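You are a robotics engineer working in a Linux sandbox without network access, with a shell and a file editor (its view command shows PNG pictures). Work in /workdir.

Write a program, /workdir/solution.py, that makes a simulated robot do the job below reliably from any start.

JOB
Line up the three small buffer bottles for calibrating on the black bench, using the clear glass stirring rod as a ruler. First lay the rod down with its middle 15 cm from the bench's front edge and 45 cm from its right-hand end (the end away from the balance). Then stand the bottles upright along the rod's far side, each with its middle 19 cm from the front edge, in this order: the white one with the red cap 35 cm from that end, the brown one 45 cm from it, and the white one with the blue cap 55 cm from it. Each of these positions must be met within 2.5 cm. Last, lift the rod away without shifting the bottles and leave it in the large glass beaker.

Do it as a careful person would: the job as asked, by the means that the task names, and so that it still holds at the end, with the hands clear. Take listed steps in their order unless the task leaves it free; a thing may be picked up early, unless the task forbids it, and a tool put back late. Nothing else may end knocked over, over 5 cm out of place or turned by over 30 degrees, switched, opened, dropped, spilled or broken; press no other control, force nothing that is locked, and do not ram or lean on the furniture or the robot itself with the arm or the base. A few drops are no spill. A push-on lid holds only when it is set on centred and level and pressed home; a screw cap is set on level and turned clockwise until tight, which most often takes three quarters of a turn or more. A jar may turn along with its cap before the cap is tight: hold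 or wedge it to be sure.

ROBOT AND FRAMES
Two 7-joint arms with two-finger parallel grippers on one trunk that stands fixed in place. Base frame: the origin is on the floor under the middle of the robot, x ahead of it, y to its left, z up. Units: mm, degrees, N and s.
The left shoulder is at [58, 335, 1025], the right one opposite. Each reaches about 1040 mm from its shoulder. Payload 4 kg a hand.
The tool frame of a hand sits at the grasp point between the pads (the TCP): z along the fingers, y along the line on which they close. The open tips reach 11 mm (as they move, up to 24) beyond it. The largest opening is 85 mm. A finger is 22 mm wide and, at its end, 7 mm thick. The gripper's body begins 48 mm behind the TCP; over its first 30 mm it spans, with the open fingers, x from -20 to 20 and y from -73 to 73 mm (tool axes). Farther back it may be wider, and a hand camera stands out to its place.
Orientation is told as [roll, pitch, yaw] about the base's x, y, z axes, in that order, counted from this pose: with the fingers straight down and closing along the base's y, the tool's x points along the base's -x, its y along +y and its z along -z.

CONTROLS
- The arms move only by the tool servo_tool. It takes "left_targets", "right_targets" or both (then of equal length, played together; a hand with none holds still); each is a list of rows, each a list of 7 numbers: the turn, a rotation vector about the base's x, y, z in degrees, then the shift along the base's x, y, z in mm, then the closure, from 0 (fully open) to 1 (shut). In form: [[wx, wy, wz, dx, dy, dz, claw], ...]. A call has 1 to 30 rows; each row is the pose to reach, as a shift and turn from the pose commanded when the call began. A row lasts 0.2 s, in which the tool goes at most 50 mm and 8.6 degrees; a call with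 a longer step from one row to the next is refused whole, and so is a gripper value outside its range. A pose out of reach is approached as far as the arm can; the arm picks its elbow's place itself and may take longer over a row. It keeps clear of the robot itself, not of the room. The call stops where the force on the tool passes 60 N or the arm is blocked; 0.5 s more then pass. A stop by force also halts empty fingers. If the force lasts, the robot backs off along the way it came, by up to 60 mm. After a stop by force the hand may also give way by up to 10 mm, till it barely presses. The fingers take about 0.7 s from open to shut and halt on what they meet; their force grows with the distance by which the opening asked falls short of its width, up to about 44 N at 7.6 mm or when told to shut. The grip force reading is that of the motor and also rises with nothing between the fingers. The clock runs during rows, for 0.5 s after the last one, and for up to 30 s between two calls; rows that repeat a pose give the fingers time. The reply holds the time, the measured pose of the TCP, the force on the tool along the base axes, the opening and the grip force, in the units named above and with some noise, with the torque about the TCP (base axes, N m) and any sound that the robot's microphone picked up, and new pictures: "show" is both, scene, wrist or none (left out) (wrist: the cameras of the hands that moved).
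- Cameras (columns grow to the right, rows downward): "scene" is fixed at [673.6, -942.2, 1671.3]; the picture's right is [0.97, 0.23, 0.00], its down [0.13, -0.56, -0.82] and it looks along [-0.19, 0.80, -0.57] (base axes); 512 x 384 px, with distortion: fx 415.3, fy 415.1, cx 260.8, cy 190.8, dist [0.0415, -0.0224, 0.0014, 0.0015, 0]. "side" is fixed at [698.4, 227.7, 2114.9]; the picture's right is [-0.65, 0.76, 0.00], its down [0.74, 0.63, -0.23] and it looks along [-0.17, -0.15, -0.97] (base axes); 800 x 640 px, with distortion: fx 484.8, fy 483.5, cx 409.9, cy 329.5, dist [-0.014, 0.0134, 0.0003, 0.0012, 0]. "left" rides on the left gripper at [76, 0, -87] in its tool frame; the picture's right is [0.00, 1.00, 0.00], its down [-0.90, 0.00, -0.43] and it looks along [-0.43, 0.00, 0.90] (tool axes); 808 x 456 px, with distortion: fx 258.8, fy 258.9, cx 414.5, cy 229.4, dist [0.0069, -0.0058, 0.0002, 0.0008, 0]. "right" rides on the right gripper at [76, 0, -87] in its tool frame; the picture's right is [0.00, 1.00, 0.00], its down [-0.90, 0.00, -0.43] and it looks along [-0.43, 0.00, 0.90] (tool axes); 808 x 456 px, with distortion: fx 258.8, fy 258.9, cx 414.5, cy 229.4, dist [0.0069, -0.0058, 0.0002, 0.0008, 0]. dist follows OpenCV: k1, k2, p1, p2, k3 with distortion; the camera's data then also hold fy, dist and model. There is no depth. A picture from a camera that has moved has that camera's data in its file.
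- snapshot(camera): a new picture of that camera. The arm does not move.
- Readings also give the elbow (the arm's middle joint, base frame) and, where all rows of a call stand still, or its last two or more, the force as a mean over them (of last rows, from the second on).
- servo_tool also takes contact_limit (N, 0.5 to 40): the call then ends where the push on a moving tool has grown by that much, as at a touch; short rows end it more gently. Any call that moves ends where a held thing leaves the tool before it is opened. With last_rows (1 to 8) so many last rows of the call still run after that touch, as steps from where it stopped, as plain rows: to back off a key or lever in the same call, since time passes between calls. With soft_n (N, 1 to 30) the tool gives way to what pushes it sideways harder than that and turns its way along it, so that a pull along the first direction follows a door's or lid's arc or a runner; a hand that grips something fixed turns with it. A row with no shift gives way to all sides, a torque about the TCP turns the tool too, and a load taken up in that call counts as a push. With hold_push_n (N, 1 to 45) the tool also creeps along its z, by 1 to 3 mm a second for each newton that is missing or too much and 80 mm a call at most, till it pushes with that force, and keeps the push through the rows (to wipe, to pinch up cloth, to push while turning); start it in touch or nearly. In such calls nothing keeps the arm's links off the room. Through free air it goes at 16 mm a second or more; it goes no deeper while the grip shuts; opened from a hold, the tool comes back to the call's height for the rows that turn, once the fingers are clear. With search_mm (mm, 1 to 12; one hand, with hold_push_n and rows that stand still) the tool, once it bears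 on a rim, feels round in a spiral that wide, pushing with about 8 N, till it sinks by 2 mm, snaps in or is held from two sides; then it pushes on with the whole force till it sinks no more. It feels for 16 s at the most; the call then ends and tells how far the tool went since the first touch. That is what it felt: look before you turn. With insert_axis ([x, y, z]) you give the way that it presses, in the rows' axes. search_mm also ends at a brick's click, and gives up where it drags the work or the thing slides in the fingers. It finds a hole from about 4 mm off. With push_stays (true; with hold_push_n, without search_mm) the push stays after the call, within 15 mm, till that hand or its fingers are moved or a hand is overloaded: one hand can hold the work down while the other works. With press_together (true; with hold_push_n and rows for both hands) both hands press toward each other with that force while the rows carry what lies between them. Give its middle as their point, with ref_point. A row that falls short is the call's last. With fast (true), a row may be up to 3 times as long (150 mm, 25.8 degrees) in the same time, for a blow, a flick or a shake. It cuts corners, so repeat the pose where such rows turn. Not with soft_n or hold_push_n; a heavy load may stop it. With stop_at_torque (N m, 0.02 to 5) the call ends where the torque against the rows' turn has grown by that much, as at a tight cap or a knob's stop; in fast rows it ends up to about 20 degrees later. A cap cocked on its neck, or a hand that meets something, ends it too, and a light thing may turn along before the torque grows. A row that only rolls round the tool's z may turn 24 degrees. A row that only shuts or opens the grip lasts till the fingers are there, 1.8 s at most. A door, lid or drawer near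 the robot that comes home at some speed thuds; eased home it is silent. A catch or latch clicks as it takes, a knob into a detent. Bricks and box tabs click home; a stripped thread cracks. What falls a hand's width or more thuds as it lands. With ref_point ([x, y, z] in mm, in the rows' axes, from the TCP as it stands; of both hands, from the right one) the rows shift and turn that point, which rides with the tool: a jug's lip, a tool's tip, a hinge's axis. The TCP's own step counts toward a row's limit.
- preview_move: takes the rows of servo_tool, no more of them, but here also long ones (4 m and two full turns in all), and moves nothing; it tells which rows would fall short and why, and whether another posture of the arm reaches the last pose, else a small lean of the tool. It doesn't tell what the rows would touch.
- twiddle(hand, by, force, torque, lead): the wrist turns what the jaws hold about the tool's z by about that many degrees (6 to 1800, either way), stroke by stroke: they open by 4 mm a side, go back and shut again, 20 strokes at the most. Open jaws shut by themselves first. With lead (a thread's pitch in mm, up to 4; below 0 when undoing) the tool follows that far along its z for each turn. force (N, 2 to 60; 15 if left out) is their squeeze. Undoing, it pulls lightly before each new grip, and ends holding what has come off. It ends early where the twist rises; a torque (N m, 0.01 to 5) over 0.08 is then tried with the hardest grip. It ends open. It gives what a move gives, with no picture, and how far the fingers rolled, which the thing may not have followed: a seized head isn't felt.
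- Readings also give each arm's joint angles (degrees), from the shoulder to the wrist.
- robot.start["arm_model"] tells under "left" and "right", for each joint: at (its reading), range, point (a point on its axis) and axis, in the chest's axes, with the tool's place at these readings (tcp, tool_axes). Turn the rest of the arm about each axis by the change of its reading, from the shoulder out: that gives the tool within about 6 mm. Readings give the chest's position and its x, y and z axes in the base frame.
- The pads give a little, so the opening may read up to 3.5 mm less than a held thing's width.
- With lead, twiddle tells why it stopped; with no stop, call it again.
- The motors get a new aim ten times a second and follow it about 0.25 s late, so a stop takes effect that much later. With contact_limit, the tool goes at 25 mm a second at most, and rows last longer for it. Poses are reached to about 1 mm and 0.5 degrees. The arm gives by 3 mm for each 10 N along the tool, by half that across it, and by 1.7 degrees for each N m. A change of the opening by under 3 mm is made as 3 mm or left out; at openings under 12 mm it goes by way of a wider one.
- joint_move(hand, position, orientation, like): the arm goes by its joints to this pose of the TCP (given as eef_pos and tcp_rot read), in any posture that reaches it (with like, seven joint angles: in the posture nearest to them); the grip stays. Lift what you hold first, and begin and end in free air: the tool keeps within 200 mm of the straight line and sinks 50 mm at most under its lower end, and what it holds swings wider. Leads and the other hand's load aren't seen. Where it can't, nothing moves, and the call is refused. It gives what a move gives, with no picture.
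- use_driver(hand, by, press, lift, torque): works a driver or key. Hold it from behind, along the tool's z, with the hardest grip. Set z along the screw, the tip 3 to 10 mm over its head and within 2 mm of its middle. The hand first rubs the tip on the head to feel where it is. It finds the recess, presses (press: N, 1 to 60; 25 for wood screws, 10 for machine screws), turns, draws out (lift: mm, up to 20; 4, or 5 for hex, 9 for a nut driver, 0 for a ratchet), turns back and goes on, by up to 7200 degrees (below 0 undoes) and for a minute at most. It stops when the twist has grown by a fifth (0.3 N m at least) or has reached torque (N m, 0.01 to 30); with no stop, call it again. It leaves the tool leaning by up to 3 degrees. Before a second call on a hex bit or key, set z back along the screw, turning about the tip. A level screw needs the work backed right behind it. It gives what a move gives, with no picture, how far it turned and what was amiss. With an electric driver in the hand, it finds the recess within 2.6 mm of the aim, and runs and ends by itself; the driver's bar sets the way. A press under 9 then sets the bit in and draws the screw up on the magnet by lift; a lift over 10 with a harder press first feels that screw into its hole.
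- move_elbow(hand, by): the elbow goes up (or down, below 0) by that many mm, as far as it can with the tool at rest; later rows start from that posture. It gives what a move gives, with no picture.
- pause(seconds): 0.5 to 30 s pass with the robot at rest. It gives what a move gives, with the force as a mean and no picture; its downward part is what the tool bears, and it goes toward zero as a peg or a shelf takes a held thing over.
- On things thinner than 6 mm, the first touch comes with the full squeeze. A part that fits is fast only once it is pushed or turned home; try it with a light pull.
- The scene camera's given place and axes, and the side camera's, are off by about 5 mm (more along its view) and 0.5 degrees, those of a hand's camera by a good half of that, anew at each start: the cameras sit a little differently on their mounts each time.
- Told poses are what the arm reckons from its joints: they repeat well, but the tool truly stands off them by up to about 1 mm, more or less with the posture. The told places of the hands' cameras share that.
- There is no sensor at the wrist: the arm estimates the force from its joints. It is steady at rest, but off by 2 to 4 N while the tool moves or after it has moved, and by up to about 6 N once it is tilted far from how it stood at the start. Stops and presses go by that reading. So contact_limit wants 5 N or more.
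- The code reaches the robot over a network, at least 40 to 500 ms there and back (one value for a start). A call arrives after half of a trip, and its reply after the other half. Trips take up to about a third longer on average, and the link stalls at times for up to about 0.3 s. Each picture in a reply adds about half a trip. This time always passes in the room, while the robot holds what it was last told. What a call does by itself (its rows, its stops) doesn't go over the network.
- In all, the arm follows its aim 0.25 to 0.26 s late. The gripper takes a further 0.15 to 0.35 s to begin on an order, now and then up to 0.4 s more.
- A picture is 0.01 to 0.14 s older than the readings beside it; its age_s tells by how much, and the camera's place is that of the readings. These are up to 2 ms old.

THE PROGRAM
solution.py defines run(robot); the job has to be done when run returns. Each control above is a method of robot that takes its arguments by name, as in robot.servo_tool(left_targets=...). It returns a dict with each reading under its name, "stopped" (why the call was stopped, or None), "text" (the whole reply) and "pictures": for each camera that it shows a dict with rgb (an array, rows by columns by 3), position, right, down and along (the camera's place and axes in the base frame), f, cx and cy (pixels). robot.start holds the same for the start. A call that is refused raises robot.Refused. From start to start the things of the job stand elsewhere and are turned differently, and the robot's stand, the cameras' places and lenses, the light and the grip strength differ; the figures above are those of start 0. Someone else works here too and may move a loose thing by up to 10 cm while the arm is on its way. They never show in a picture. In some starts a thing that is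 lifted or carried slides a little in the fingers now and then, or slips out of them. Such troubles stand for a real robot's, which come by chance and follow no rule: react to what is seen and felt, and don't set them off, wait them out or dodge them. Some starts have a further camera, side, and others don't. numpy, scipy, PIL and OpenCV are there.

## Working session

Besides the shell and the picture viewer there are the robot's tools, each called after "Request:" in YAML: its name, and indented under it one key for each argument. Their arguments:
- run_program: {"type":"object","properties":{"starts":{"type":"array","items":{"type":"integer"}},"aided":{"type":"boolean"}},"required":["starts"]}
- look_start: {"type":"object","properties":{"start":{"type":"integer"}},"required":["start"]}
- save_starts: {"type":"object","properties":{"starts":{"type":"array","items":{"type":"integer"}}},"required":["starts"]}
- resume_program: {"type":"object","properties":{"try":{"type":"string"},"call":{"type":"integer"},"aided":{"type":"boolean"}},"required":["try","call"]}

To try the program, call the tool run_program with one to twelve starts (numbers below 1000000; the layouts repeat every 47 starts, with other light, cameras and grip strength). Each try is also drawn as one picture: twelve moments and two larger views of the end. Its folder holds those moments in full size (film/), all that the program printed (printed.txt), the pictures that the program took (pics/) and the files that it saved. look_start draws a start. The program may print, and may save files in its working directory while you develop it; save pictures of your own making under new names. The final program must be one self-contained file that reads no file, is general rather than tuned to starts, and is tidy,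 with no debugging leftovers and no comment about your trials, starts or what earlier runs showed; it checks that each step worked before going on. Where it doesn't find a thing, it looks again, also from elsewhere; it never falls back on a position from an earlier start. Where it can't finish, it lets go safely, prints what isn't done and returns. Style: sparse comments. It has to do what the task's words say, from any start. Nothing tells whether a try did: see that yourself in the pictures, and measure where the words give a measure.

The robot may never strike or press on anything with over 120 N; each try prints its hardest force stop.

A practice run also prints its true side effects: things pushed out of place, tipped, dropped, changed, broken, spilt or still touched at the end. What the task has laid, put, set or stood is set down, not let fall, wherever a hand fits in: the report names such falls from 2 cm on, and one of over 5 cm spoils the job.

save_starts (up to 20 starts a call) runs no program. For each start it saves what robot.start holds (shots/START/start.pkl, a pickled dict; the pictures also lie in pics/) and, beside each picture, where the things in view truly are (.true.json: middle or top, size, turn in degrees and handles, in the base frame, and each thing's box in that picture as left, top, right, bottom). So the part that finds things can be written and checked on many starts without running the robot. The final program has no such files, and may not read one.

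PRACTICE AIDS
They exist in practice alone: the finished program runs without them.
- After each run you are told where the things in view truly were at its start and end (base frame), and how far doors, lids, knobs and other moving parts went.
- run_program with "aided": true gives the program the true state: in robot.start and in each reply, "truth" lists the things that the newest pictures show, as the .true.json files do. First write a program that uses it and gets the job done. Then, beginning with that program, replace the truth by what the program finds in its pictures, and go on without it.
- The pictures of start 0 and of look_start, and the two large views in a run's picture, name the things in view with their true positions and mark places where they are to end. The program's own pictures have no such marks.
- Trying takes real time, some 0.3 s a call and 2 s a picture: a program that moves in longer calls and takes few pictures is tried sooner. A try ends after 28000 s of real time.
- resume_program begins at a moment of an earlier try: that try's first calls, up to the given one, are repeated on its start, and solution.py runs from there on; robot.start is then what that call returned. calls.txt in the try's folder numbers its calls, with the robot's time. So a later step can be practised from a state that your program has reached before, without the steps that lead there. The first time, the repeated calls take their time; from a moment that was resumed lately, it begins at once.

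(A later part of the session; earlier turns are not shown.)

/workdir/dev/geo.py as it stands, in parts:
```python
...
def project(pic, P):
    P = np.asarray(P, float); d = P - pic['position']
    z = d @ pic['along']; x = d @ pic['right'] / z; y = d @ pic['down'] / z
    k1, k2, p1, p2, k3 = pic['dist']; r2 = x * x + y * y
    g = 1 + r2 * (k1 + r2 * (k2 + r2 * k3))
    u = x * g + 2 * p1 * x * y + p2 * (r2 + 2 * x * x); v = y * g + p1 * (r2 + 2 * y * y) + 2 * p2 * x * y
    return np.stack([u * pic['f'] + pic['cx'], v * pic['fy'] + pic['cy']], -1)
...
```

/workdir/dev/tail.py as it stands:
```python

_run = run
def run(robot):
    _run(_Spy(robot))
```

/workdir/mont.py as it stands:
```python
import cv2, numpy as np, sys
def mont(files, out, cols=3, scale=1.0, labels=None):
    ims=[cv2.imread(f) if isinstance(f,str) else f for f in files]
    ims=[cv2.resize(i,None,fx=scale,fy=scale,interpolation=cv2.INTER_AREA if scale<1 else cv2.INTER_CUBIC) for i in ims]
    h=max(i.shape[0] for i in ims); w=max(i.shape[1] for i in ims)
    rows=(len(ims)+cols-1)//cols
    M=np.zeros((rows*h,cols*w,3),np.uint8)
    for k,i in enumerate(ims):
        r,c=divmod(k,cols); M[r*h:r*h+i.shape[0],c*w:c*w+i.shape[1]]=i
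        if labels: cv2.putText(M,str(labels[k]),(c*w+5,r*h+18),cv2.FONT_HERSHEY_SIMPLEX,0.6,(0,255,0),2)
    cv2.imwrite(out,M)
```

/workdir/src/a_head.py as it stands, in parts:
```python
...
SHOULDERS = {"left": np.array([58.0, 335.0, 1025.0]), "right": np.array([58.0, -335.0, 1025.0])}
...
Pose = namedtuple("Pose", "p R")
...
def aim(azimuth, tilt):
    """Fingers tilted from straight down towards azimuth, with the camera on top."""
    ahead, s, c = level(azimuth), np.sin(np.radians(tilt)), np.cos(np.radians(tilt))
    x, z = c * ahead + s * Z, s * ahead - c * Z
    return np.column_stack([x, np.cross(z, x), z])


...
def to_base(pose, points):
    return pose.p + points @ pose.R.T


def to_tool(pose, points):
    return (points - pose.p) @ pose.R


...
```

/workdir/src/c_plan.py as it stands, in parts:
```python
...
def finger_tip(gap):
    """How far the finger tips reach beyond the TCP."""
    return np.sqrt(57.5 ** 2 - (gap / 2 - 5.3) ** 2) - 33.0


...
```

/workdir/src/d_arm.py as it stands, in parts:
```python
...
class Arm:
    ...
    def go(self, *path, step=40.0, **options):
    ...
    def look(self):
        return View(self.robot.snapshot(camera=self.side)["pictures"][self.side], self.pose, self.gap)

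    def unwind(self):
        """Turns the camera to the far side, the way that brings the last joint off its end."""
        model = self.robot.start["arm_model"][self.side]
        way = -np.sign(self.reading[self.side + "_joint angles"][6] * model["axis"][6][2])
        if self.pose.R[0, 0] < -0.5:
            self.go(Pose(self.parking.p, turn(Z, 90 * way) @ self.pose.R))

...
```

```bash
cd /workdir && grep -n -i "take_rod\|~ rod\|withdraw" runs/011_start7/log.txt | cut -c1-300; cat runs/011_start7/printed.txt | head -30
```

```text
17:17 41.1 r ['take_rod', 'lay_rod'] [715.4, -280.1, 1034.7] [2.9, 0.1, -89.9] F [-1.4, 1.0, 0.7] gap 20.0 q [6, 52, 10, 26, -8, 99, 88]  []
18:18 42.7 r ['take_rod', 'lay_rod'] [775.7, -280.7, 919.9] [2.9, 0.1, -90.0] F [-1.8, 2.3, 0.8] gap 20.0 q [5, 68, 9, 13, -8, 96, 87]  []
19:19 snap 5 right ['_rerod', 'take_rod']
20:20 43.7 r ['take_rod', 'lay_rod'] [776.7, -279.5, 920.2] [3.3, -0.3, -89.9] F [-2.7, 1.2, -0.6] gap 20.0 q [5, 68, 9, 14, -8, 95, 87]  []
21:      ~ rod [791.0, -230.0, 838.0] -> [781.0, -163.0, 839.0] 90.0 59 [834.0, 843.0]
22:21 46.6 r ['take_rod', 'lay_rod'] [788.2, -280.2, 871.3] [2.9, 0.1, -90.0] F [-3.7, 1.8, 0.9] gap 20.0 q [5, 72, 9, 12, -8, 92, 87]  []
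23:22 49.2 r ['feel', 'take_rod'] [789.2, -279.7, 866.0] [2.9, 0.1, -90.0] F [-2.8, 0.6, 1.0] gap 20.0 q [5, 72, 9, 13, -8, 92, 87] stopped in row 10 (right hand): the force on the tool changed by as much as was asked; the commanded pose now  []
24:23 51.1 r ['feel', 'take_rod'] [788.0, -279.8, 865.5] [2.9, 0.1, -90.0] F [-0.2, 0.6, 1.6] gap 20.0 q [5, 72, 9, 14, -8, 91, 87] stopped in row 6 (right hand): the force on the tool changed by as much as was asked; the commanded pose now l []
25:24 52.0 r ['grip', 'withdraw'] [788.2, -279.8, 865.6] [2.9, 0.1, -90.0] F [-0.2, 0.5, 1.3] gap 20.0 q [5, 72, 9, 14, -8, 91, 87]  []
26:25 53.6 r ['withdraw'] [775.5, -279.7, 921.4] [2.9, 0.1, -90.0] F [-1.6, 2.0, -0.4] gap 20.0 q [5, 68, 9, 13, -8, 96, 87]  []
27:26 56.2 r ['withdraw'] [731.5, -279.8, 1035.6] [3.0, 0.1, -90.0] F [-0.6, 2.9, 0.3] gap 20.0 q [5, 58, 8, 13, -7, 106, 87]  []
33:32 68.2 r ['take_rod', 'lay_rod'] [710.8, -162.3, 1034.6] [6.4, 0.1, -89.7] F [-2.7, 2.7, -0.1] gap 20.0 q [17, 51, 10, 29, -6, 94, 78]  []
34:33 70.0 r ['take_rod', 'lay_rod'] [773.0, -163.9, 921.1] [6.0, -0.1, -90.3] F [-1.6, 4.4, -0.5] gap 20.0 q [15, 68, 9, 14, -7, 93, 77]  []
35:34 snap 8 right ['_rerod', 'take_rod']
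36:35 71.0 r ['take_rod', 'lay_rod'] [773.9, -162.3, 920.3] [6.1, -0.1, -89.7] F [-0.3, 3.8, -0.2] gap 20.0 q [15, 68, 9, 13, -7, 93, 78]  []
37:36 73.8 r ['take_rod', 'lay_rod'] [777.5, -163.1, 872.5] [5.9, 0.2, -90.1] F [-2.4, 0.6, -0.9] gap 20.0 q [15, 68, 8, 22, -7, 84, 78]  []
38:37 77.0 r ['feel', 'take_rod'] [777.8, -162.9, 860.7] [5.8, 0.2, -90.1] F [-0.5, 1.1, 0.6] gap 20.0 q [15, 68, 8, 23, -7, 83, 78] stopped in row 11 (right hand): the force on the tool changed by as much as was asked; the commanded pose now  []
39:38 77.8 r ['take_rod', 'lay_rod'] [777.9, -162.9, 860.8] [6.1, -0.2, -90.1] F [0.5, 1.5, 2.1] gap 20.0 q [15, 68, 9, 24, -6, 82, 78]  []
40:39 79.2 r ['grip', 'take_rod'] [777.5, -162.9, 860.2] [6.2, -0.2, -90.1] F [1.5, 0.9, 3.4] gap 6.8 q [15, 68, 8, 25, -6, 82, 78]  []
41:      ~ rod [780.0, -163.0, 838.0] -> [772.0, -163.0, 863.0] 90.0 69 [858.0, 868.0]
43:      ~ rod [772.0, -163.0, 863.0] -> [674.0, -1.0, 863.0] 90.0 63 [857.0, 869.0]
45:      ~ rod [674.0, -1.0, 863.0] -> [676.0, 0.0, 854.0] 90.0 63 [849.0, 858.0]
47:      ~ rod [676.0, 0.0, 854.0] -> [675.0, 0.0, 838.0] 90.0 63 [834.0, 843.0]
118:101 198.3 l ['take_rod', 'stow_rod'] [650.8, 49.1, 1035.3] [2.8, -0.3, -90.1] F [2.3, 0.9, 0.7] gap 20.0 q [30, 52, 20, 28, -15, 99, -111]  []
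119:102 199.7 l ['take_rod', 'stow_rod'] [672.6, 49.2, 920.1] [2.9, 0.1, -89.6] F [3.1, -1.2, 1.1] gap 20.0 q [31, 56, 20, 41, -15, 82, -109]  []
120:103 snap 20 left ['_rerod', 'take_rod']
121:104 200.8 l ['take_rod', 'stow_rod'] [672.8, 48.2, 918.9] [2.9, 0.1, -90.1] F [4.1, -0.5, -0.5] gap 20.0 q [31, 56, 19, 41, -15, 82, -108]  []
122:105 203.6 l ['take_rod', 'stow_rod'] [673.2, 49.2, 872.4] [2.9, 0.1, -90.2] F [1.8, -1.0, -0.3] gap 20.0 q [32, 58, 19, 46, -15, 75, -108]  []
123:106 206.4 l ['feel', 'take_rod'] [672.5, 49.4, 860.1] [3.2, -0.3, -90.2] F [0.8, -0.1, 4.5] gap 20.0 q [32, 58, 19, 48, -16, 73, -107]  []
124:107 207.2 l ['take_rod', 'stow_rod'] [673.5, 49.0, 859.9] [2.9, 0.1, -89.6] F [-0.9, 0.8, 6.2] gap 20.4 q [32, 58, 19, 47, -16, 74, -108]  []
125:108 208.5 l ['grip', 'take_rod'] [672.9, 48.5, 859.8] [2.9, 0.0, -89.7] F [-0.2, -0.2, 5.9] gap 6.8 q [32, 58, 19, 47, -16, 74, -108]  []
126:      ~ rod [674.0, -1.0, 838.0] -> [669.0, 1.0, 855.0] 90.0 73 [850.0, 860.0]
128:      ~ rod [669.0, 1.0, 855.0] -> [634.0, 0.0, 919.0] 90.0 73 [915.0, 924.0]
130:      ~ rod [634.0, 0.0, 919.0] -> [614.0, 1.0, 1039.0] 90.0 73 [1035.0, 1044.0]
132:      ~ rod [614.0, 1.0, 1039.0] -> [588.0, 327.0, 1062.0] 90.0 75 [975.0, 1149.0]
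135:      ~ rod [588.0, 328.0, 1062.0] -> [588.0, 493.0, 1121.0] 90.0 82 [1006.0, 1236.0]
137:      ~ rod [588.0, 493.0, 1121.0] -> [588.0, 477.0, 972.0] 90.0 82 [856.0, 1087.0]
139:      ~ rod [588.0, 477.0, 972.0] -> [588.0, 475.0, 958.0] 90.0 82 [842.0, 1073.0]
141:      ~ rod [588.0, 475.0, 958.0] -> [587.0, 477.0, 942.0] 93.0 83 [837.0, 1048.0]
Trying again: a finger came down on the rod
```

```bash
cd /workdir && ls runs/011_start1/pics | head -50; grep snap runs/011_start1/log.txt; python3 -c "
from mont import mont
import glob
fs=sorted(glob.glob('runs/011_start1/pics/*_left.png')+glob.glob('runs/011_start1/pics/*_right.png'))
print(fs)
mont(fs[2:8],'view/a.png',cols=2)
"
```

```text
000_left.json
000_left.png
000_right.json
000_right.png
000_scene.json
000_scene.png
000_side.json
000_side.png
005_left.json
005_left.png
008_right.json
008_right.png
017_left.json
017_left.png
019_right.json
019_right.png
025_right.json
025_right.png
044_left.json
044_left.png
047_right.json
047_right.png
051_right.json
051_right.png
065_left.json
065_left.png
068_right.json
068_right.png
072_right.json
072_right.png
086_left.json
086_left.png
088_right.json
088_right.png
092_left.json
092_left.png
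105_left.json
105_left.png
108_right.json
108_right.png
113_left.json
113_left.png
124_left.json
124_left.png
134_left.json
134_left.png
136_right.json
136_right.png
4 snap 1 left ['overview', '_survey']
6 snap 2 right ['overview', '_survey']
13 snap 3 left ['overview', '_survey']
15 snap 4 right ['overview', '_survey']
19 snap 5 right ['_rerod', 'take_rod']
34 snap 6 left ['overview', '_survey']
36 snap 7 right ['overview', '_survey']
39 snap 8 right ['_rebot', 'stand_bottle']
50 snap 9 left ['overview', '_survey']
52 snap 10 right ['overview', '_survey']
55 snap 11 right ['_rebot', 'stand_bottle']
66 snap 12 left ['overview', '_survey']
68 snap 13 right ['overview', '_survey']
71 snap 14 left ['_rebot', 'stand_bottle']
82 snap 15 left ['overview', '_survey']
84 snap 16 right ['overview', '_survey']
88 snap 17 left ['_rerod', 'take_rod']
98 snap 18 left ['_rebeak', 'stow_rod']
106 snap 19 left ['overview', '_survey']
108 snap 20 right ['overview', '_survey']
['runs/011_start1/pics/000_left.png', 'runs/011_start1/pics/000_right.png', 'runs/011_start1/pics/005_left.png', 'runs/011_start1/pics/008_right.png', 'runs/011_start1/pics/017_left.png', 'runs/011_start1/pics/019_right.png', 'runs/011_start1/pics/025_right.png', 'runs/011_start1/pics/044_left.png', 'runs/011_start1/pics/047_right.png', 'runs/011_start1/pics/051_right.png', 'runs/011_start1/pics/065_left.png', 'runs/011_start1/pics/068_right.png', 'runs/011_start1/pics/072_right.png', 'runs/011_start1/pics/086_left.png', 'runs/011_start1/pics/088_right.png', 'runs/011_start1/pics/092_left.png', 'runs/011_start1/pics/105_left.png', 'runs/011_start1/pics/108_right.png', 'runs/011_start1/pics/113_left.png', 'runs/011_start1/pics/124_left.png', 'runs/011_start1/pics/134_left.png', 'runs/011_start1/pics/136_right.png']
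```

View /workdir/view/a.png

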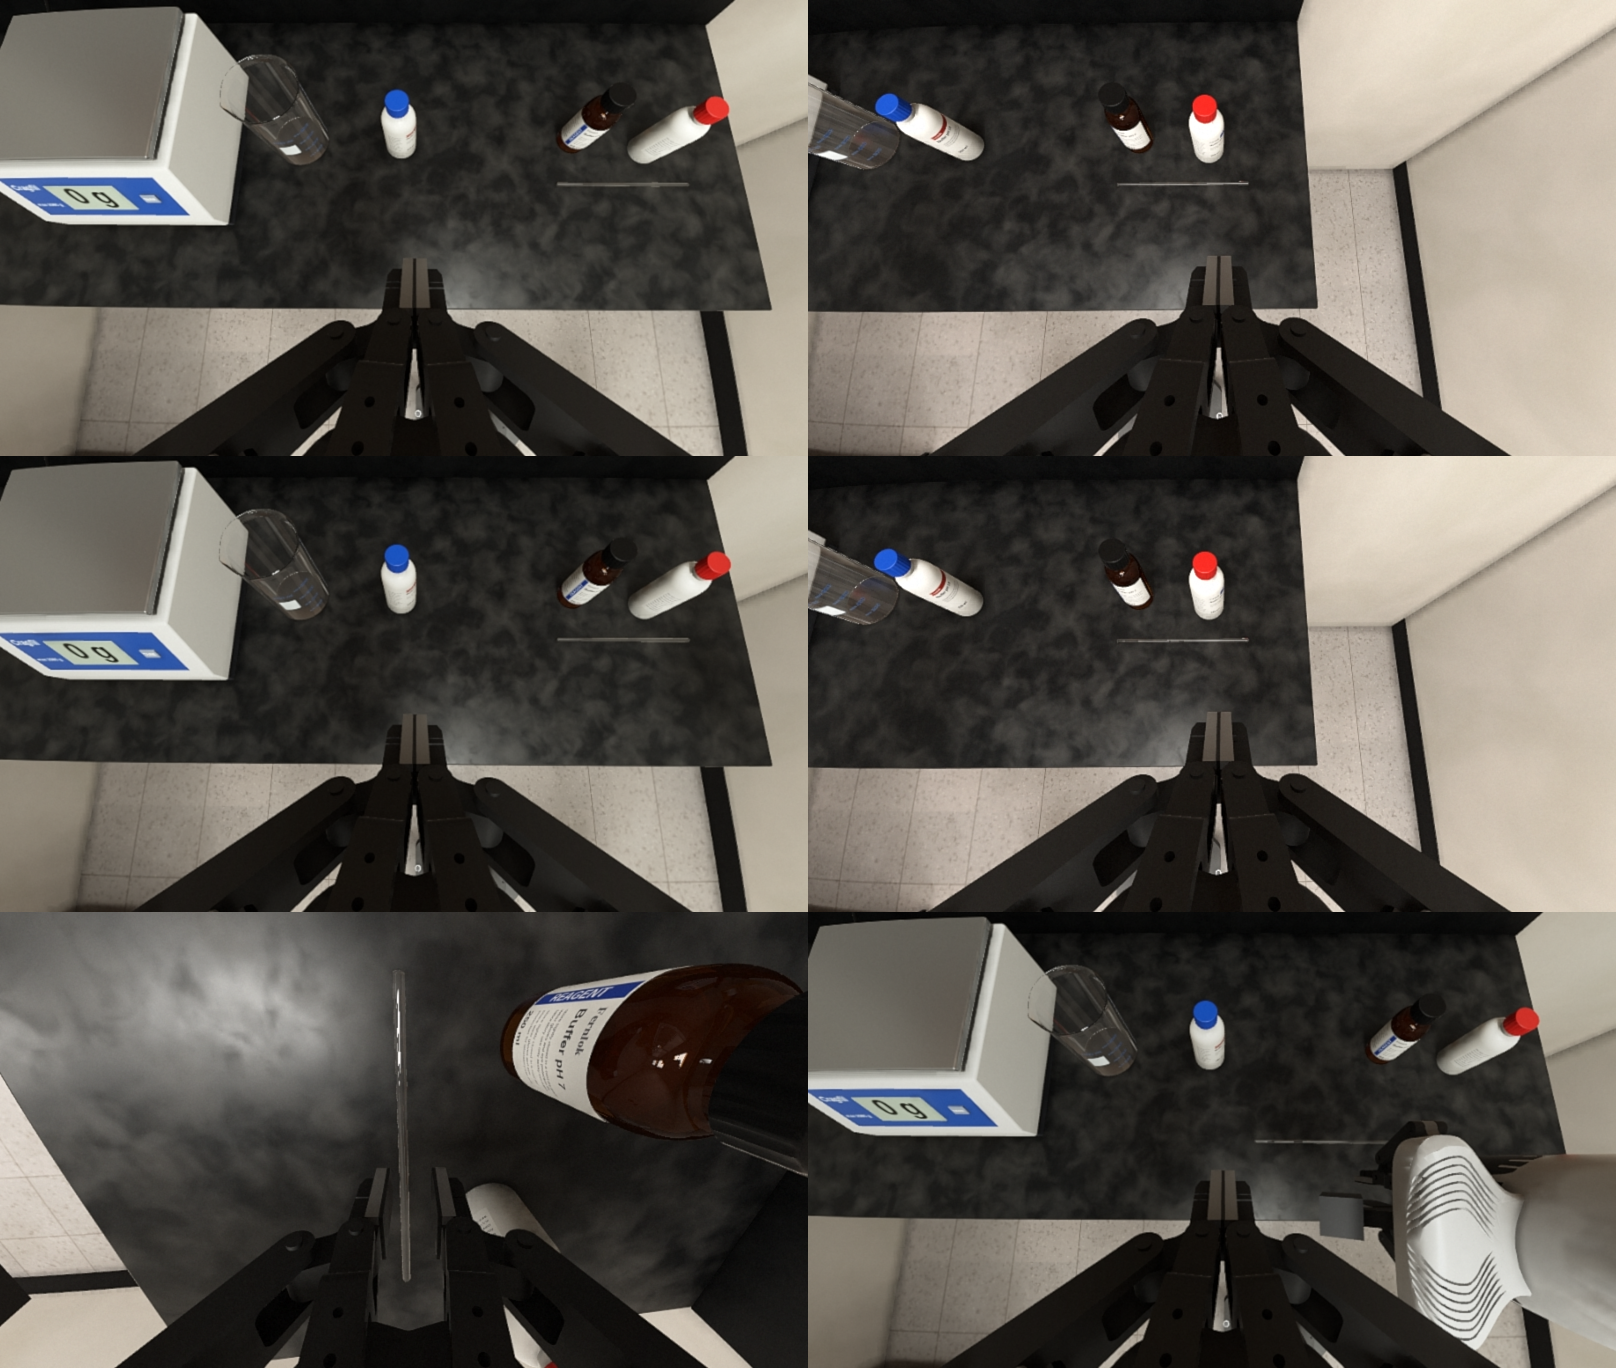

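```bash
cd /workdir && cat > dev/collect.py <<'EOF'

class View:
    def __init__(s, *a): pass
def run(robot):
    arms = {s: Arm(robot, s) for s in SHOULDERS}
    for a in arms.values(): a.unwind()
    for x, y, z, az in ((580, 230, 1190, 0), (690, 260, 1130, 0), (500, 430, 1190, -10)):
        for a in arms.values():
            a.opening = 0.0
            a.go(Pose(np.array([x, y * a.outward, z], float), aim(az * a.outward, 36)))
        for a in arms.values(): a.look()
    a = arms['right']; a.go(Pose(np.array([600., 0, 1170]), aim(0, 36))); a.look()
EOF
python3 - <<'EOF'
s=open('/workdir/src/d_arm.py').read()
open('/workdir/solution.py','w').write(''.join(open('/workdir/'+f).read() for f in ('src/a_head.py','src/c_plan.py','src/d_arm.py','dev/harness.py','dev/collect.py','dev/tail.py')))
EOF
python3 -c "import ast;ast.parse(open('/workdir/solution.py').read())"
```

```text
(no output)
```

Request:
run_program:
  starts: [47,48,49,50,51,52,53,54,55,56,57,58]
  aided: true

```text
start 47: the program ran to its end; ended at 32 s after 16 calls; force stops 0; side effects: none; picture: runs/012_start47/film.png
truly, at the start (base frame, mm): stirring rod middle [722.0, -202.0, 838.0], turned 90.0 degrees; balance bench top top [760.0, 50.0, 835.0], turned 0.0 degrees; acid buffer bottle middle [839.0, -180.0, 900.0], turned -29.0 degrees; neutral buffer bottle middle [859.0, -81.0, 900.0], turned 76.0 degrees; alkaline buffer bottle middle [868.0, 58.0, 900.0], turned -17.0 degrees; large beaker middle [611.0, 419.0, 908.0], turned 176.0 degrees
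truly, at the end (base frame, mm): stirring rod middle [722.0, -202.0, 838.0], turned 90.0 degrees; balance bench top top [760.0, 50.0, 835.0], turned 0.0 degrees; acid buffer bottle middle [839.0, -180.0, 900.0], turned -29.0 degrees; neutral buffer bottle middle [859.0, -81.0, 900.0], turned 76.0 degrees; alkaline buffer bottle middle [868.0, 58.0, 900.0], turned -17.0 degrees; large beaker middle [611.0, 419.0, 908.0], turned 176.0 degrees; bottle cap middle [859.0, -81.0, 959.0], turned 76.0 degrees; bottle cap middle [868.0, 58.0, 959.0], turned -17.0 degrees; bench balance tare key middle [703.0, 571.0, 939.0], slid to -0.0 (shut 0.0, open 2.0); bottle cap middle [839.0, -180.0, 959.0], turned -29.0 degrees
truly, parts that move: bench balance tare key slides from 0 (shut) to 2 (open) mm: -0 at the start, -0 to -0 on the way, -0 at the end

start 48: the program ran to its end; ended at 28 s after 16 calls; force stops 0; side effects: none; picture: runs/012_start48/film.png
truly, at the start (base frame, mm): stirring rod middle [765.0, -160.0, 838.0], turned 90.0 degrees; balance bench top top [760.0, 100.0, 835.0], turned 0.0 degrees; acid buffer bottle middle [836.0, -209.0, 900.0], turned -57.0 degrees; neutral buffer bottle middle [856.0, -73.0, 900.0], turned -118.0 degrees; alkaline buffer bottle middle [845.0, 258.0, 900.0], turned -41.0 degrees; large beaker middle [855.0, 453.0, 908.0], turned -61.0 degrees
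truly, at the end (base frame, mm): stirring rod middle [765.0, -160.0, 838.0], turned 90.0 degrees; balance bench top top [760.0, 100.0, 835.0], turned 0.0 degrees; acid buffer bottle middle [836.0, -209.0, 900.0], turned -57.0 degrees; neutral buffer bottle middle [856.0, -73.0, 900.0], turned -118.0 degrees; alkaline buffer bottle middle [845.0, 258.0, 900.0], turned -41.0 degrees; large beaker middle [855.0, 453.0, 908.0], turned -61.0 degrees; bottle cap middle [856.0, -73.0, 959.0], turned -118.0 degrees; bench balance tare key middle [703.0, 621.0, 939.0], slid to -0.0 (shut 0.0, open 2.0); bottle cap middle [836.0, -209.0, 959.0], turned -57.0 degrees; bottle cap middle [845.0, 258.0, 959.0], turned -41.0 degrees
truly, parts that move: bench balance tare key slides from 0 (shut) to 2 (open) mm: -0 at the start, -0 to -0 on the way, -0 at the end

start 49: the program ran to its end; ended at 26 s after 16 calls; force stops 0; side effects: none; picture: runs/012_start49/film.png
truly, at the start (base frame, mm): stirring rod middle [749.0, -152.0, 838.0], turned 90.0 degrees; balance bench top top [760.0, 100.0, 835.0], turned 0.0 degrees; acid buffer bottle middle [854.0, -152.0, 900.0], turned -92.0 degrees; neutral buffer bottle middle [860.0, -50.0, 900.0], turned 0.0 degrees; alkaline buffer bottle middle [884.0, 229.0, 900.0], turned 138.0 degrees; large beaker middle [888.0, 414.0, 908.0], turned 87.0 degrees
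truly, at the end (base frame, mm): stirring rod middle [749.0, -152.0, 838.0], turned 90.0 degrees; balance bench top top [760.0, 100.0, 835.0], turned 0.0 degrees; acid buffer bottle middle [854.0, -152.0, 900.0], turned -92.0 degrees; neutral buffer bottle middle [860.0, -50.0, 900.0], turned 0.0 degrees; alkaline buffer bottle middle [884.0, 229.0, 900.0], turned 138.0 degrees; large beaker middle [888.0, 414.0, 908.0], turned 87.0 degrees; bottle cap middle [860.0, -50.0, 959.0], turned 0.0 degrees; bottle cap middle [854.0, -152.0, 959.0], turned -92.0 degrees; bench balance tare key middle [703.0, 621.0, 939.0], slid to -0.0 (shut 0.0, open 2.0); bottle cap middle [884.0, 229.0, 959.0], turned 138.0 degrees
truly, parts that move: bench balance tare key slides from 0 (shut) to 2 (open) mm: -0 at the start, -0 to -0 on the way, -0 at the end

start 50: the program ran to its end; ended at 26 s after 16 calls; force stops 0; side effects: none; picture: runs/012_start50/film.png
truly, at the start (base frame, mm): stirring rod middle [746.0, -186.0, 838.0], turned 90.0 degrees; balance bench top top [760.0, 100.0, 835.0], turned 0.0 degrees; acid buffer bottle middle [830.0, -177.0, 900.0], turned 14.0 degrees; neutral buffer bottle middle [860.0, -50.0, 900.0], turned 0.0 degrees; alkaline buffer bottle middle [838.0, 318.0, 900.0], turned 4.0 degrees; large beaker middle [738.0, 332.0, 908.0], turned 91.0 degrees
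truly, at the end (base frame, mm): stirring rod middle [746.0, -186.0, 838.0], turned 90.0 degrees; balance bench top top [760.0, 100.0, 835.0], turned 0.0 degrees; acid buffer bottle middle [830.0, -177.0, 900.0], turned 14.0 degrees; neutral buffer bottle middle [860.0, -50.0, 900.0], turned 0.0 degrees; alkaline buffer bottle middle [838.0, 318.0, 900.0], turned 4.0 degrees; large beaker middle [738.0, 332.0, 908.0], turned 91.0 degrees; bottle cap middle [860.0, -50.0, 959.0], turned 0.0 degrees; bottle cap middle [830.0, -177.0, 959.0], turned 14.0 degrees; bench balance tare key middle [703.0, 621.0, 939.0], slid to -0.0 (shut 0.0, open 2.0); bottle cap middle [838.0, 318.0, 959.0], turned 4.0 degrees
truly, parts that move: bench balance tare key slides from 0 (shut) to 2 (open) mm: -0 at the start, -0 to -0 on the way, -0 at the end

start 51: the program ran to its end; ended at 28 s after 16 calls; force stops 0; side effects: none; picture: runs/012_start51/film.png
truly, at the start (base frame, mm): stirring rod middle [744.0, -225.0, 838.0], turned 90.0 degrees; balance bench top top [760.0, 50.0, 835.0], turned 0.0 degrees; acid buffer bottle middle [864.0, -192.0, 900.0], turned 150.0 degrees; neutral buffer bottle middle [875.0, -105.0, 900.0], turned 99.0 degrees; alkaline buffer bottle middle [844.0, 186.0, 900.0], turned 43.0 degrees; large beaker middle [632.0, 237.0, 908.0], turned 48.0 degrees
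truly, at the end (base frame, mm): stirring rod middle [744.0, -225.0, 838.0], turned 90.0 degrees; balance bench top top [760.0, 50.0, 835.0], turned 0.0 degrees; acid buffer bottle middle [864.0, -192.0, 900.0], turned 150.0 degrees; neutral buffer bottle middle [875.0, -105.0, 900.0], turned 99.0 degrees; alkaline buffer bottle middle [844.0, 186.0, 900.0], turned 43.0 degrees; large beaker middle [632.0, 237.0, 908.0], turned 48.0 degrees; bench balance tare key middle [703.0, 571.0, 939.0], slid to -0.0 (shut 0.0, open 2.0); bottle cap middle [875.0, -105.0, 959.0], turned 99.0 degrees; bottle cap middle [844.0, 186.0, 959.0], turned 43.0 degrees; bottle cap middle [864.0, -192.0, 959.0], turned 150.0 degrees
truly, parts that move: bench balance tare key slides from 0 (shut) to 2 (open) mm: -0 at the start, -0 to -0 on the way, -0 at the end

start 52: the program ran to its end; ended at 27 s after 16 calls; force stops 0; side effects: none; picture: runs/012_start52/film.png
truly, at the start (base frame, mm): stirring rod middle [753.0, -307.0, 838.0], turned 90.0 degrees; balance bench top top [760.0, 0.0, 835.0], turned 0.0 degrees; acid buffer bottle middle [853.0, -353.0, 900.0], turned 32.0 degrees; neutral buffer bottle middle [843.0, -220.0, 900.0], turned -9.0 degrees; alkaline buffer bottle middle [828.0, 60.0, 900.0], turned 174.0 degrees; large beaker middle [626.0, 373.0, 908.0], turned -20.0 degrees
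truly, at the end (base frame, mm): stirring rod middle [753.0, -307.0, 838.0], turned 90.0 degrees; balance bench top top [760.0, 0.0, 835.0], turned 0.0 degrees; acid buffer bottle middle [853.0, -353.0, 900.0], turned 32.0 degrees; neutral buffer bottle middle [843.0, -220.0, 900.0], turned -9.0 degrees; alkaline buffer bottle middle [828.0, 60.0, 900.0], turned 174.0 degrees; large beaker middle [626.0, 373.0, 908.0], turned -20.0 degrees; bottle cap middle [828.0, 60.0, 959.0], turned 174.0 degrees; bench balance tare key middle [703.0, 521.0, 939.0], slid to -0.0 (shut 0.0, open 2.0); bottle cap middle [843.0, -220.0, 959.0], turned -9.0 degrees
truly, parts that move: bench balance tare key slides from 0 (shut) to 2 (open) mm: -0 at the start, -0 to -0 on the way, -0 at the end

start 53: the program ran to its end; ended at 33 s after 16 calls; force stops 0; side effects: none; picture: runs/012_start53/film.png
truly, at the start (base frame, mm): stirring rod middle [763.0, -346.0, 838.0], turned 90.0 degrees; balance bench top top [760.0, 0.0, 835.0], turned 0.0 degrees; acid buffer bottle middle [831.0, -350.0, 900.0], turned -43.0 degrees; neutral buffer bottle middle [859.0, -218.0, 900.0], turned 169.0 degrees; alkaline buffer bottle middle [844.0, 17.0, 900.0], turned -136.0 degrees; large beaker middle [665.0, 185.0, 908.0], turned 160.0 degrees
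truly, at the end (base frame, mm): stirring rod middle [763.0, -346.0, 838.0], turned 90.0 degrees; balance bench top top [760.0, 0.0, 835.0], turned 0.0 degrees; acid buffer bottle middle [831.0, -350.0, 900.0], turned -43.0 degrees; neutral buffer bottle middle [859.0, -218.0, 900.0], turned 169.0 degrees; alkaline buffer bottle middle [844.0, 17.0, 900.0], turned -136.0 degrees; large beaker middle [665.0, 185.0, 908.0], turned 160.0 degrees; bottle cap middle [844.0, 17.0, 959.0], turned -136.0 degrees; bench balance tare key middle [703.0, 521.0, 939.0], slid to -0.0 (shut 0.0, open 2.0); bottle cap middle [859.0, -218.0, 959.0], turned 169.0 degrees
truly, parts that move: bench balance tare key slides from 0 (shut) to 2 (open) mm: -0 at the start, -0 to -0 on the way, -0 at the end

start 54: the program ran to its end; ended at 26 s after 16 calls; force stops 0; side effects: none; picture: runs/012_start54/film.png
truly, at the start (base frame, mm): stirring rod middle [791.0, -230.0, 838.0], turned 90.0 degrees; balance bench top top [760.0, 50.0, 835.0], turned 0.0 degrees; acid buffer bottle middle [868.0, -205.0, 900.0], turned -35.0 degrees; neutral buffer bottle middle [877.0, -114.0, 900.0], turned 55.0 degrees; alkaline buffer bottle middle [846.0, 174.0, 900.0], turned 177.0 degrees; large beaker middle [588.0, 455.0, 908.0], turned -27.0 degrees
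truly, at the end (base frame, mm): stirring rod middle [791.0, -230.0, 838.0], turned 90.0 degrees; balance bench top top [760.0, 50.0, 835.0], turned 0.0 degrees; acid buffer bottle middle [868.0, -205.0, 900.0], turned -35.0 degrees; neutral buffer bottle middle [877.0, -114.0, 900.0], turned 55.0 degrees; alkaline buffer bottle middle [846.0, 174.0, 900.0], turned 177.0 degrees; large beaker middle [588.0, 455.0, 908.0], turned -27.0 degrees; bench balance tare key middle [703.0, 571.0, 939.0], slid to -0.0 (shut 0.0, open 2.0); bottle cap middle [877.0, -114.0, 959.0], turned 55.0 degrees; bottle cap middle [846.0, 174.0, 959.0], turned 177.0 degrees; bottle cap middle [868.0, -205.0, 959.0], turned -35.0 degrees
truly, parts that move: bench balance tare key slides from 0 (shut) to 2 (open) mm: -0 at the start, -0 to -0 on the way, -0 at the end

start 55: the program ran to its end; ended at 28 s after 16 calls; force stops 0; side effects: none; picture: runs/012_start55/film.png
truly, at the start (base frame, mm): stirring rod middle [694.0, -114.0, 838.0], turned 90.0 degrees; balance bench top top [760.0, 100.0, 835.0], turned 0.0 degrees; acid buffer bottle middle [849.0, -155.0, 900.0], turned 12.0 degrees; neutral buffer bottle middle [877.0, -26.0, 900.0], turned -14.0 degrees; alkaline buffer bottle middle [848.0, 172.0, 900.0], turned -70.0 degrees; large beaker middle [717.0, 456.0, 908.0], turned -69.0 degrees
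truly, at the end (base frame, mm): stirring rod middle [694.0, -114.0, 838.0], turned 90.0 degrees; balance bench top top [760.0, 100.0, 835.0], turned 0.0 degrees; acid buffer bottle middle [849.0, -155.0, 900.0], turned 12.0 degrees; neutral buffer bottle middle [877.0, -26.0, 900.0], turned -14.0 degrees; alkaline buffer bottle middle [848.0, 172.0, 900.0], turned -70.0 degrees; large beaker middle [717.0, 456.0, 908.0], turned -69.0 degrees; bottle cap middle [877.0, -26.0, 959.0], turned -14.0 degrees; bottle cap middle [849.0, -155.0, 959.0], turned 12.0 degrees; bottle cap middle [848.0, 172.0, 959.0], turned -70.0 degrees; bench balance tare key middle [703.0, 621.0, 939.0], slid to -0.0 (shut 0.0, open 2.0)
truly, parts that move: bench balance tare key slides from 0 (shut) to 2 (open) mm: -0 at the start, -0 to -0 on the way, -0 at the end

start 56: the program ran to its end; ended at 31 s after 16 calls; force stops 0; side effects: none; picture: runs/012_start56/film.png
truly, at the start (base frame, mm): stirring rod middle [713.0, -185.0, 838.0], turned 90.0 degrees; balance bench top top [760.0, 50.0, 835.0], turned 0.0 degrees; acid buffer bottle middle [858.0, -181.0, 900.0], turned -86.0 degrees; neutral buffer bottle middle [860.0, -100.0, 900.0], turned 0.0 degrees; alkaline buffer bottle middle [833.0, 240.0, 900.0], turned -143.0 degrees; large beaker middle [623.0, 272.0, 908.0], turned 169.0 degrees
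truly, at the end (base frame, mm): stirring rod middle [713.0, -185.0, 838.0], turned 90.0 degrees; balance bench top top [760.0, 50.0, 835.0], turned 0.0 degrees; acid buffer bottle middle [858.0, -181.0, 900.0], turned -86.0 degrees; neutral buffer bottle middle [860.0, -100.0, 900.0], turned 0.0 degrees; alkaline buffer bottle middle [833.0, 240.0, 900.0], turned -143.0 degrees; large beaker middle [623.0, 272.0, 908.0], turned 169.0 degrees; bottle cap middle [860.0, -100.0, 959.0], turned 0.0 degrees; bench balance tare key middle [703.0, 571.0, 939.0], slid to -0.0 (shut 0.0, open 2.0); bottle cap middle [858.0, -181.0, 959.0], turned -86.0 degrees; bottle cap middle [833.0, 240.0, 959.0], turned -143.0 degrees
truly, parts that move: bench balance tare key slides from 0 (shut) to 2 (open) mm: -0 at the start, -0 to -0 on the way, -0 at the end

start 57: the program ran to its end; ended at 27 s after 16 calls; force stops 0; side effects: none; picture: runs/012_start57/film.png
truly, at the start (base frame, mm): stirring rod middle [721.0, -223.0, 838.0], turned 90.0 degrees; balance bench top top [760.0, 50.0, 835.0], turned 0.0 degrees; acid buffer bottle middle [860.0, -192.0, 900.0], turned 179.0 degrees; neutral buffer bottle middle [890.0, -112.0, 900.0], turned -17.0 degrees; alkaline buffer bottle middle [856.0, 50.0, 900.0], turned 166.0 degrees; large beaker middle [687.0, 415.0, 908.0], turned -90.0 degrees
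truly, at the end (base frame, mm): stirring rod middle [721.0, -223.0, 838.0], turned 90.0 degrees; balance bench top top [760.0, 50.0, 835.0], turned 0.0 degrees; acid buffer bottle middle [860.0, -192.0, 900.0], turned 179.0 degrees; neutral buffer bottle middle [890.0, -112.0, 900.0], turned -17.0 degrees; alkaline buffer bottle middle [856.0, 50.0, 900.0], turned 166.0 degrees; large beaker middle [687.0, 415.0, 908.0], turned -90.0 degrees; bottle cap middle [856.0, 50.0, 959.0], turned 166.0 degrees; bench balance tare key middle [703.0, 571.0, 939.0], slid to -0.0 (shut 0.0, open 2.0); bottle cap middle [890.0, -112.0, 959.0], turned -17.0 degrees; bottle cap middle [860.0, -192.0, 959.0], turned 179.0 degrees
truly, parts that move: bench balance tare key slides from 0 (shut) to 2 (open) mm: -0 at the start, -0 to -0 on the way, -0 at the end

start 58: the program ran to its end; ended at 29 s after 16 calls; force stops 0; side effects: none; picture: runs/012_start58/film.png
truly, at the start (base frame, mm): stirring rod middle [725.0, -263.0, 838.0], turned 90.0 degrees; balance bench top top [760.0, 50.0, 835.0], turned 0.0 degrees; acid buffer bottle middle [870.0, -254.0, 900.0], turned 60.0 degrees; neutral buffer bottle middle [877.0, -154.0, 900.0], turned -173.0 degrees; alkaline buffer bottle middle [862.0, 90.0, 900.0], turned 157.0 degrees; large beaker middle [804.0, 395.0, 908.0], turned -155.0 degrees
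truly, at the end (base frame, mm): stirring rod middle [725.0, -263.0, 838.0], turned 90.0 degrees; balance bench top top [760.0, 50.0, 835.0], turned 0.0 degrees; acid buffer bottle middle [870.0, -254.0, 900.0], turned 60.0 degrees; neutral buffer bottle middle [877.0, -154.0, 900.0], turned -173.0 degrees; alkaline buffer bottle middle [862.0, 90.0, 900.0], turned 157.0 degrees; large beaker middle [804.0, 395.0, 908.0], turned -155.0 degrees; bottle cap middle [862.0, 90.0, 959.0], turned 157.0 degrees; bench balance tare key middle [703.0, 571.0, 939.0], slid to -0.0 (shut 0.0, open 2.0); bottle cap middle [877.0, -154.0, 959.0], turned -173.0 degrees; bottle cap middle [870.0, -254.0, 959.0], turned 60.0 degrees
truly, parts that move: bench balance tare key slides from 0 (shut) to 2 (open) mm: -0 at the start, -0 to -0 on the way, -0 at the end
```

```bash
cd /workdir && cat > dev/data.py <<'EOF'
import glob, pickle, os, json, numpy as np, cv2
def snaps(run):
    """Snapshots of a run with their pictures."""
    fs = sorted(f for f in glob.glob(run + '/pics/*.png') if not os.path.basename(f).startswith('000_'))
    vs = sorted(glob.glob(run + '/v*.pkl')); out = []
    assert len(fs) >= len(vs), (run, len(fs), len(vs))
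    for f, v in zip(fs, vs):
        d = pickle.load(open(v, 'rb')); assert f.endswith(d['cam'] + '.png'), (f, v)
        d['pic']['rgb'] = cv2.imread(f)[..., ::-1].copy(); d['file'] = f; out.append(d)
    return out
EOF
python3 -c "
import sys; sys.path.insert(0,'dev')
from data import *; from mont import mont
rs=sorted(glob.glob('runs/012_*'))
mont([snaps(r)[k%2]['file'] for k,r in enumerate(rs)],'view/a.png',cols=3,scale=0.8,labels=[r[-2:] for r in rs])
d=snaps(rs[0])[0]; print({k:v for k,v in d['pic'].items() if k!='rgb'})
"
```

```text
{'position': array([ 592.1,  229.2, 1306.3]), 'right': array([-0.0043, -1.    ,  0.0019]), 'down': array([-0.9837,  0.0039, -0.1799]), 'along': array([ 0.1799, -0.0026, -0.9837]), 'f': 258.8, 'cx': 414.5, 'cy': 229.4, 'fy': 258.9, 'dist': array([ 0.0069, -0.0058,  0.0002,  0.0008,  0.    ]), 'model': 'radial', 'age_s': 0.132}
```

View /workdir/view/a.png

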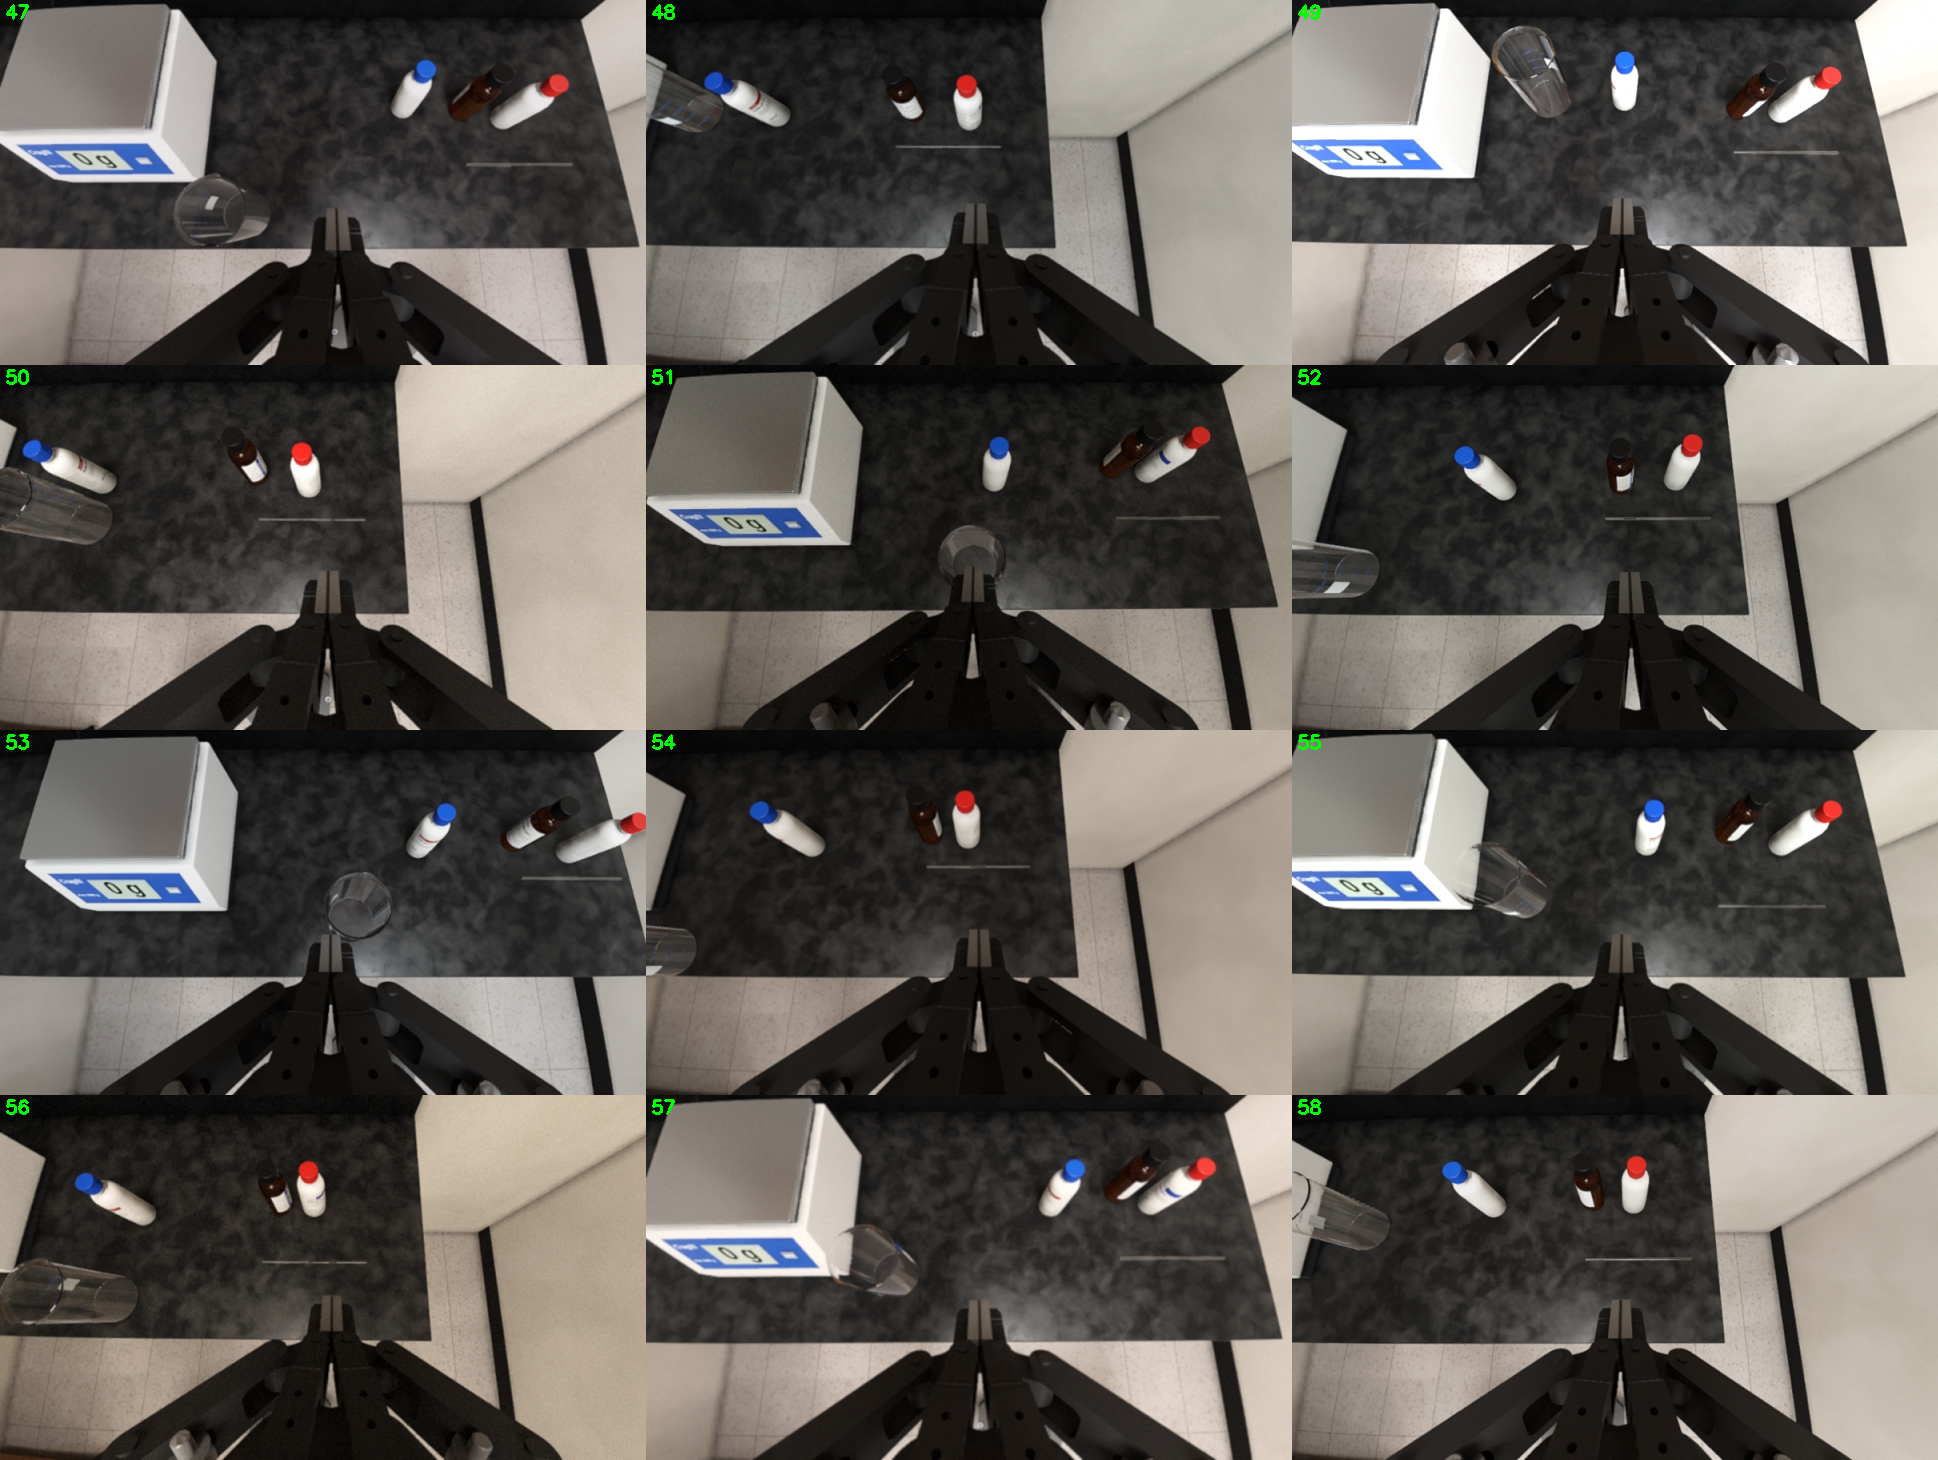

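```bash
cd /workdir && cat > /tmp/t1.py <<'EOF'
import sys; sys.path.insert(0,'/workdir/dev'); sys.path.insert(0,'/workdir')
from data import *; from mont import mont; from tplan import *; from geo import project
rs=sorted(glob.glob('runs/012_*')); ims=[]
for r in rs[:6]:
  for k in (0,1):
    d=snaps(r)[k]; pic=d['pic']
    pose=Pose(np.array(d['pos']),Rotation.from_euler('xyz',d['rot'],degrees=True).as_matrix()@np.diag([-1,1,-1]))
    tip=finger_tip(0)
    P=np.array([[11,y,z] for y in (-7,0,7) for z in (tip,tip-38)])
    uv=project(pic,to_base(pose,P)); c=np.round(uv.mean(0)).astype(int)
    S=4; x0,y0=c[0]-45,c[1]-45
    im=cv2.resize((255*(pic['rgb'][y0:y0+90,x0:x0+90,::-1]/255.)**0.6).astype(np.uint8),None,fx=S,fy=S,interpolation=cv2.INTER_CUBIC)
    for u,v in uv: cv2.circle(im,(int((u-x0+.5)*S),int((v-y0+.5)*S)),2,(0,255,0),-1)
    ims.append(im); print(np.round(to_tool(pose,pic['position']),1),pic['f'],d['gap'])
mont(ims,'view/a.png',cols=4)
EOF
python3 /tmp/t1.py
```

```text
[ 77.6  -0.2 -87.1] 258.8 0.0
[ 76.7  -0.1 -86.2] 258.8 0.0
[ 76.5  -0.2 -88.1] 258.8 0.0
[ 75.3  -0.  -86.9] 258.8 0.0
[ 76.7  -0.6 -87.9] 258.8 0.0
[ 76.1  -0.6 -86.6] 258.8 0.0
[ 77.3   0.5 -87.1] 258.8 0.0
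[ 75.9   0.5 -86.3] 258.8 0.0
[ 77.1  -0.6 -87.5] 258.8 0.0
[ 75.9  -0.5 -86. ] 258.8 0.0
[ 77.    0.3 -87.4] 258.8 0.0
[ 76.    1.1 -86.7] 258.8 0.0
```

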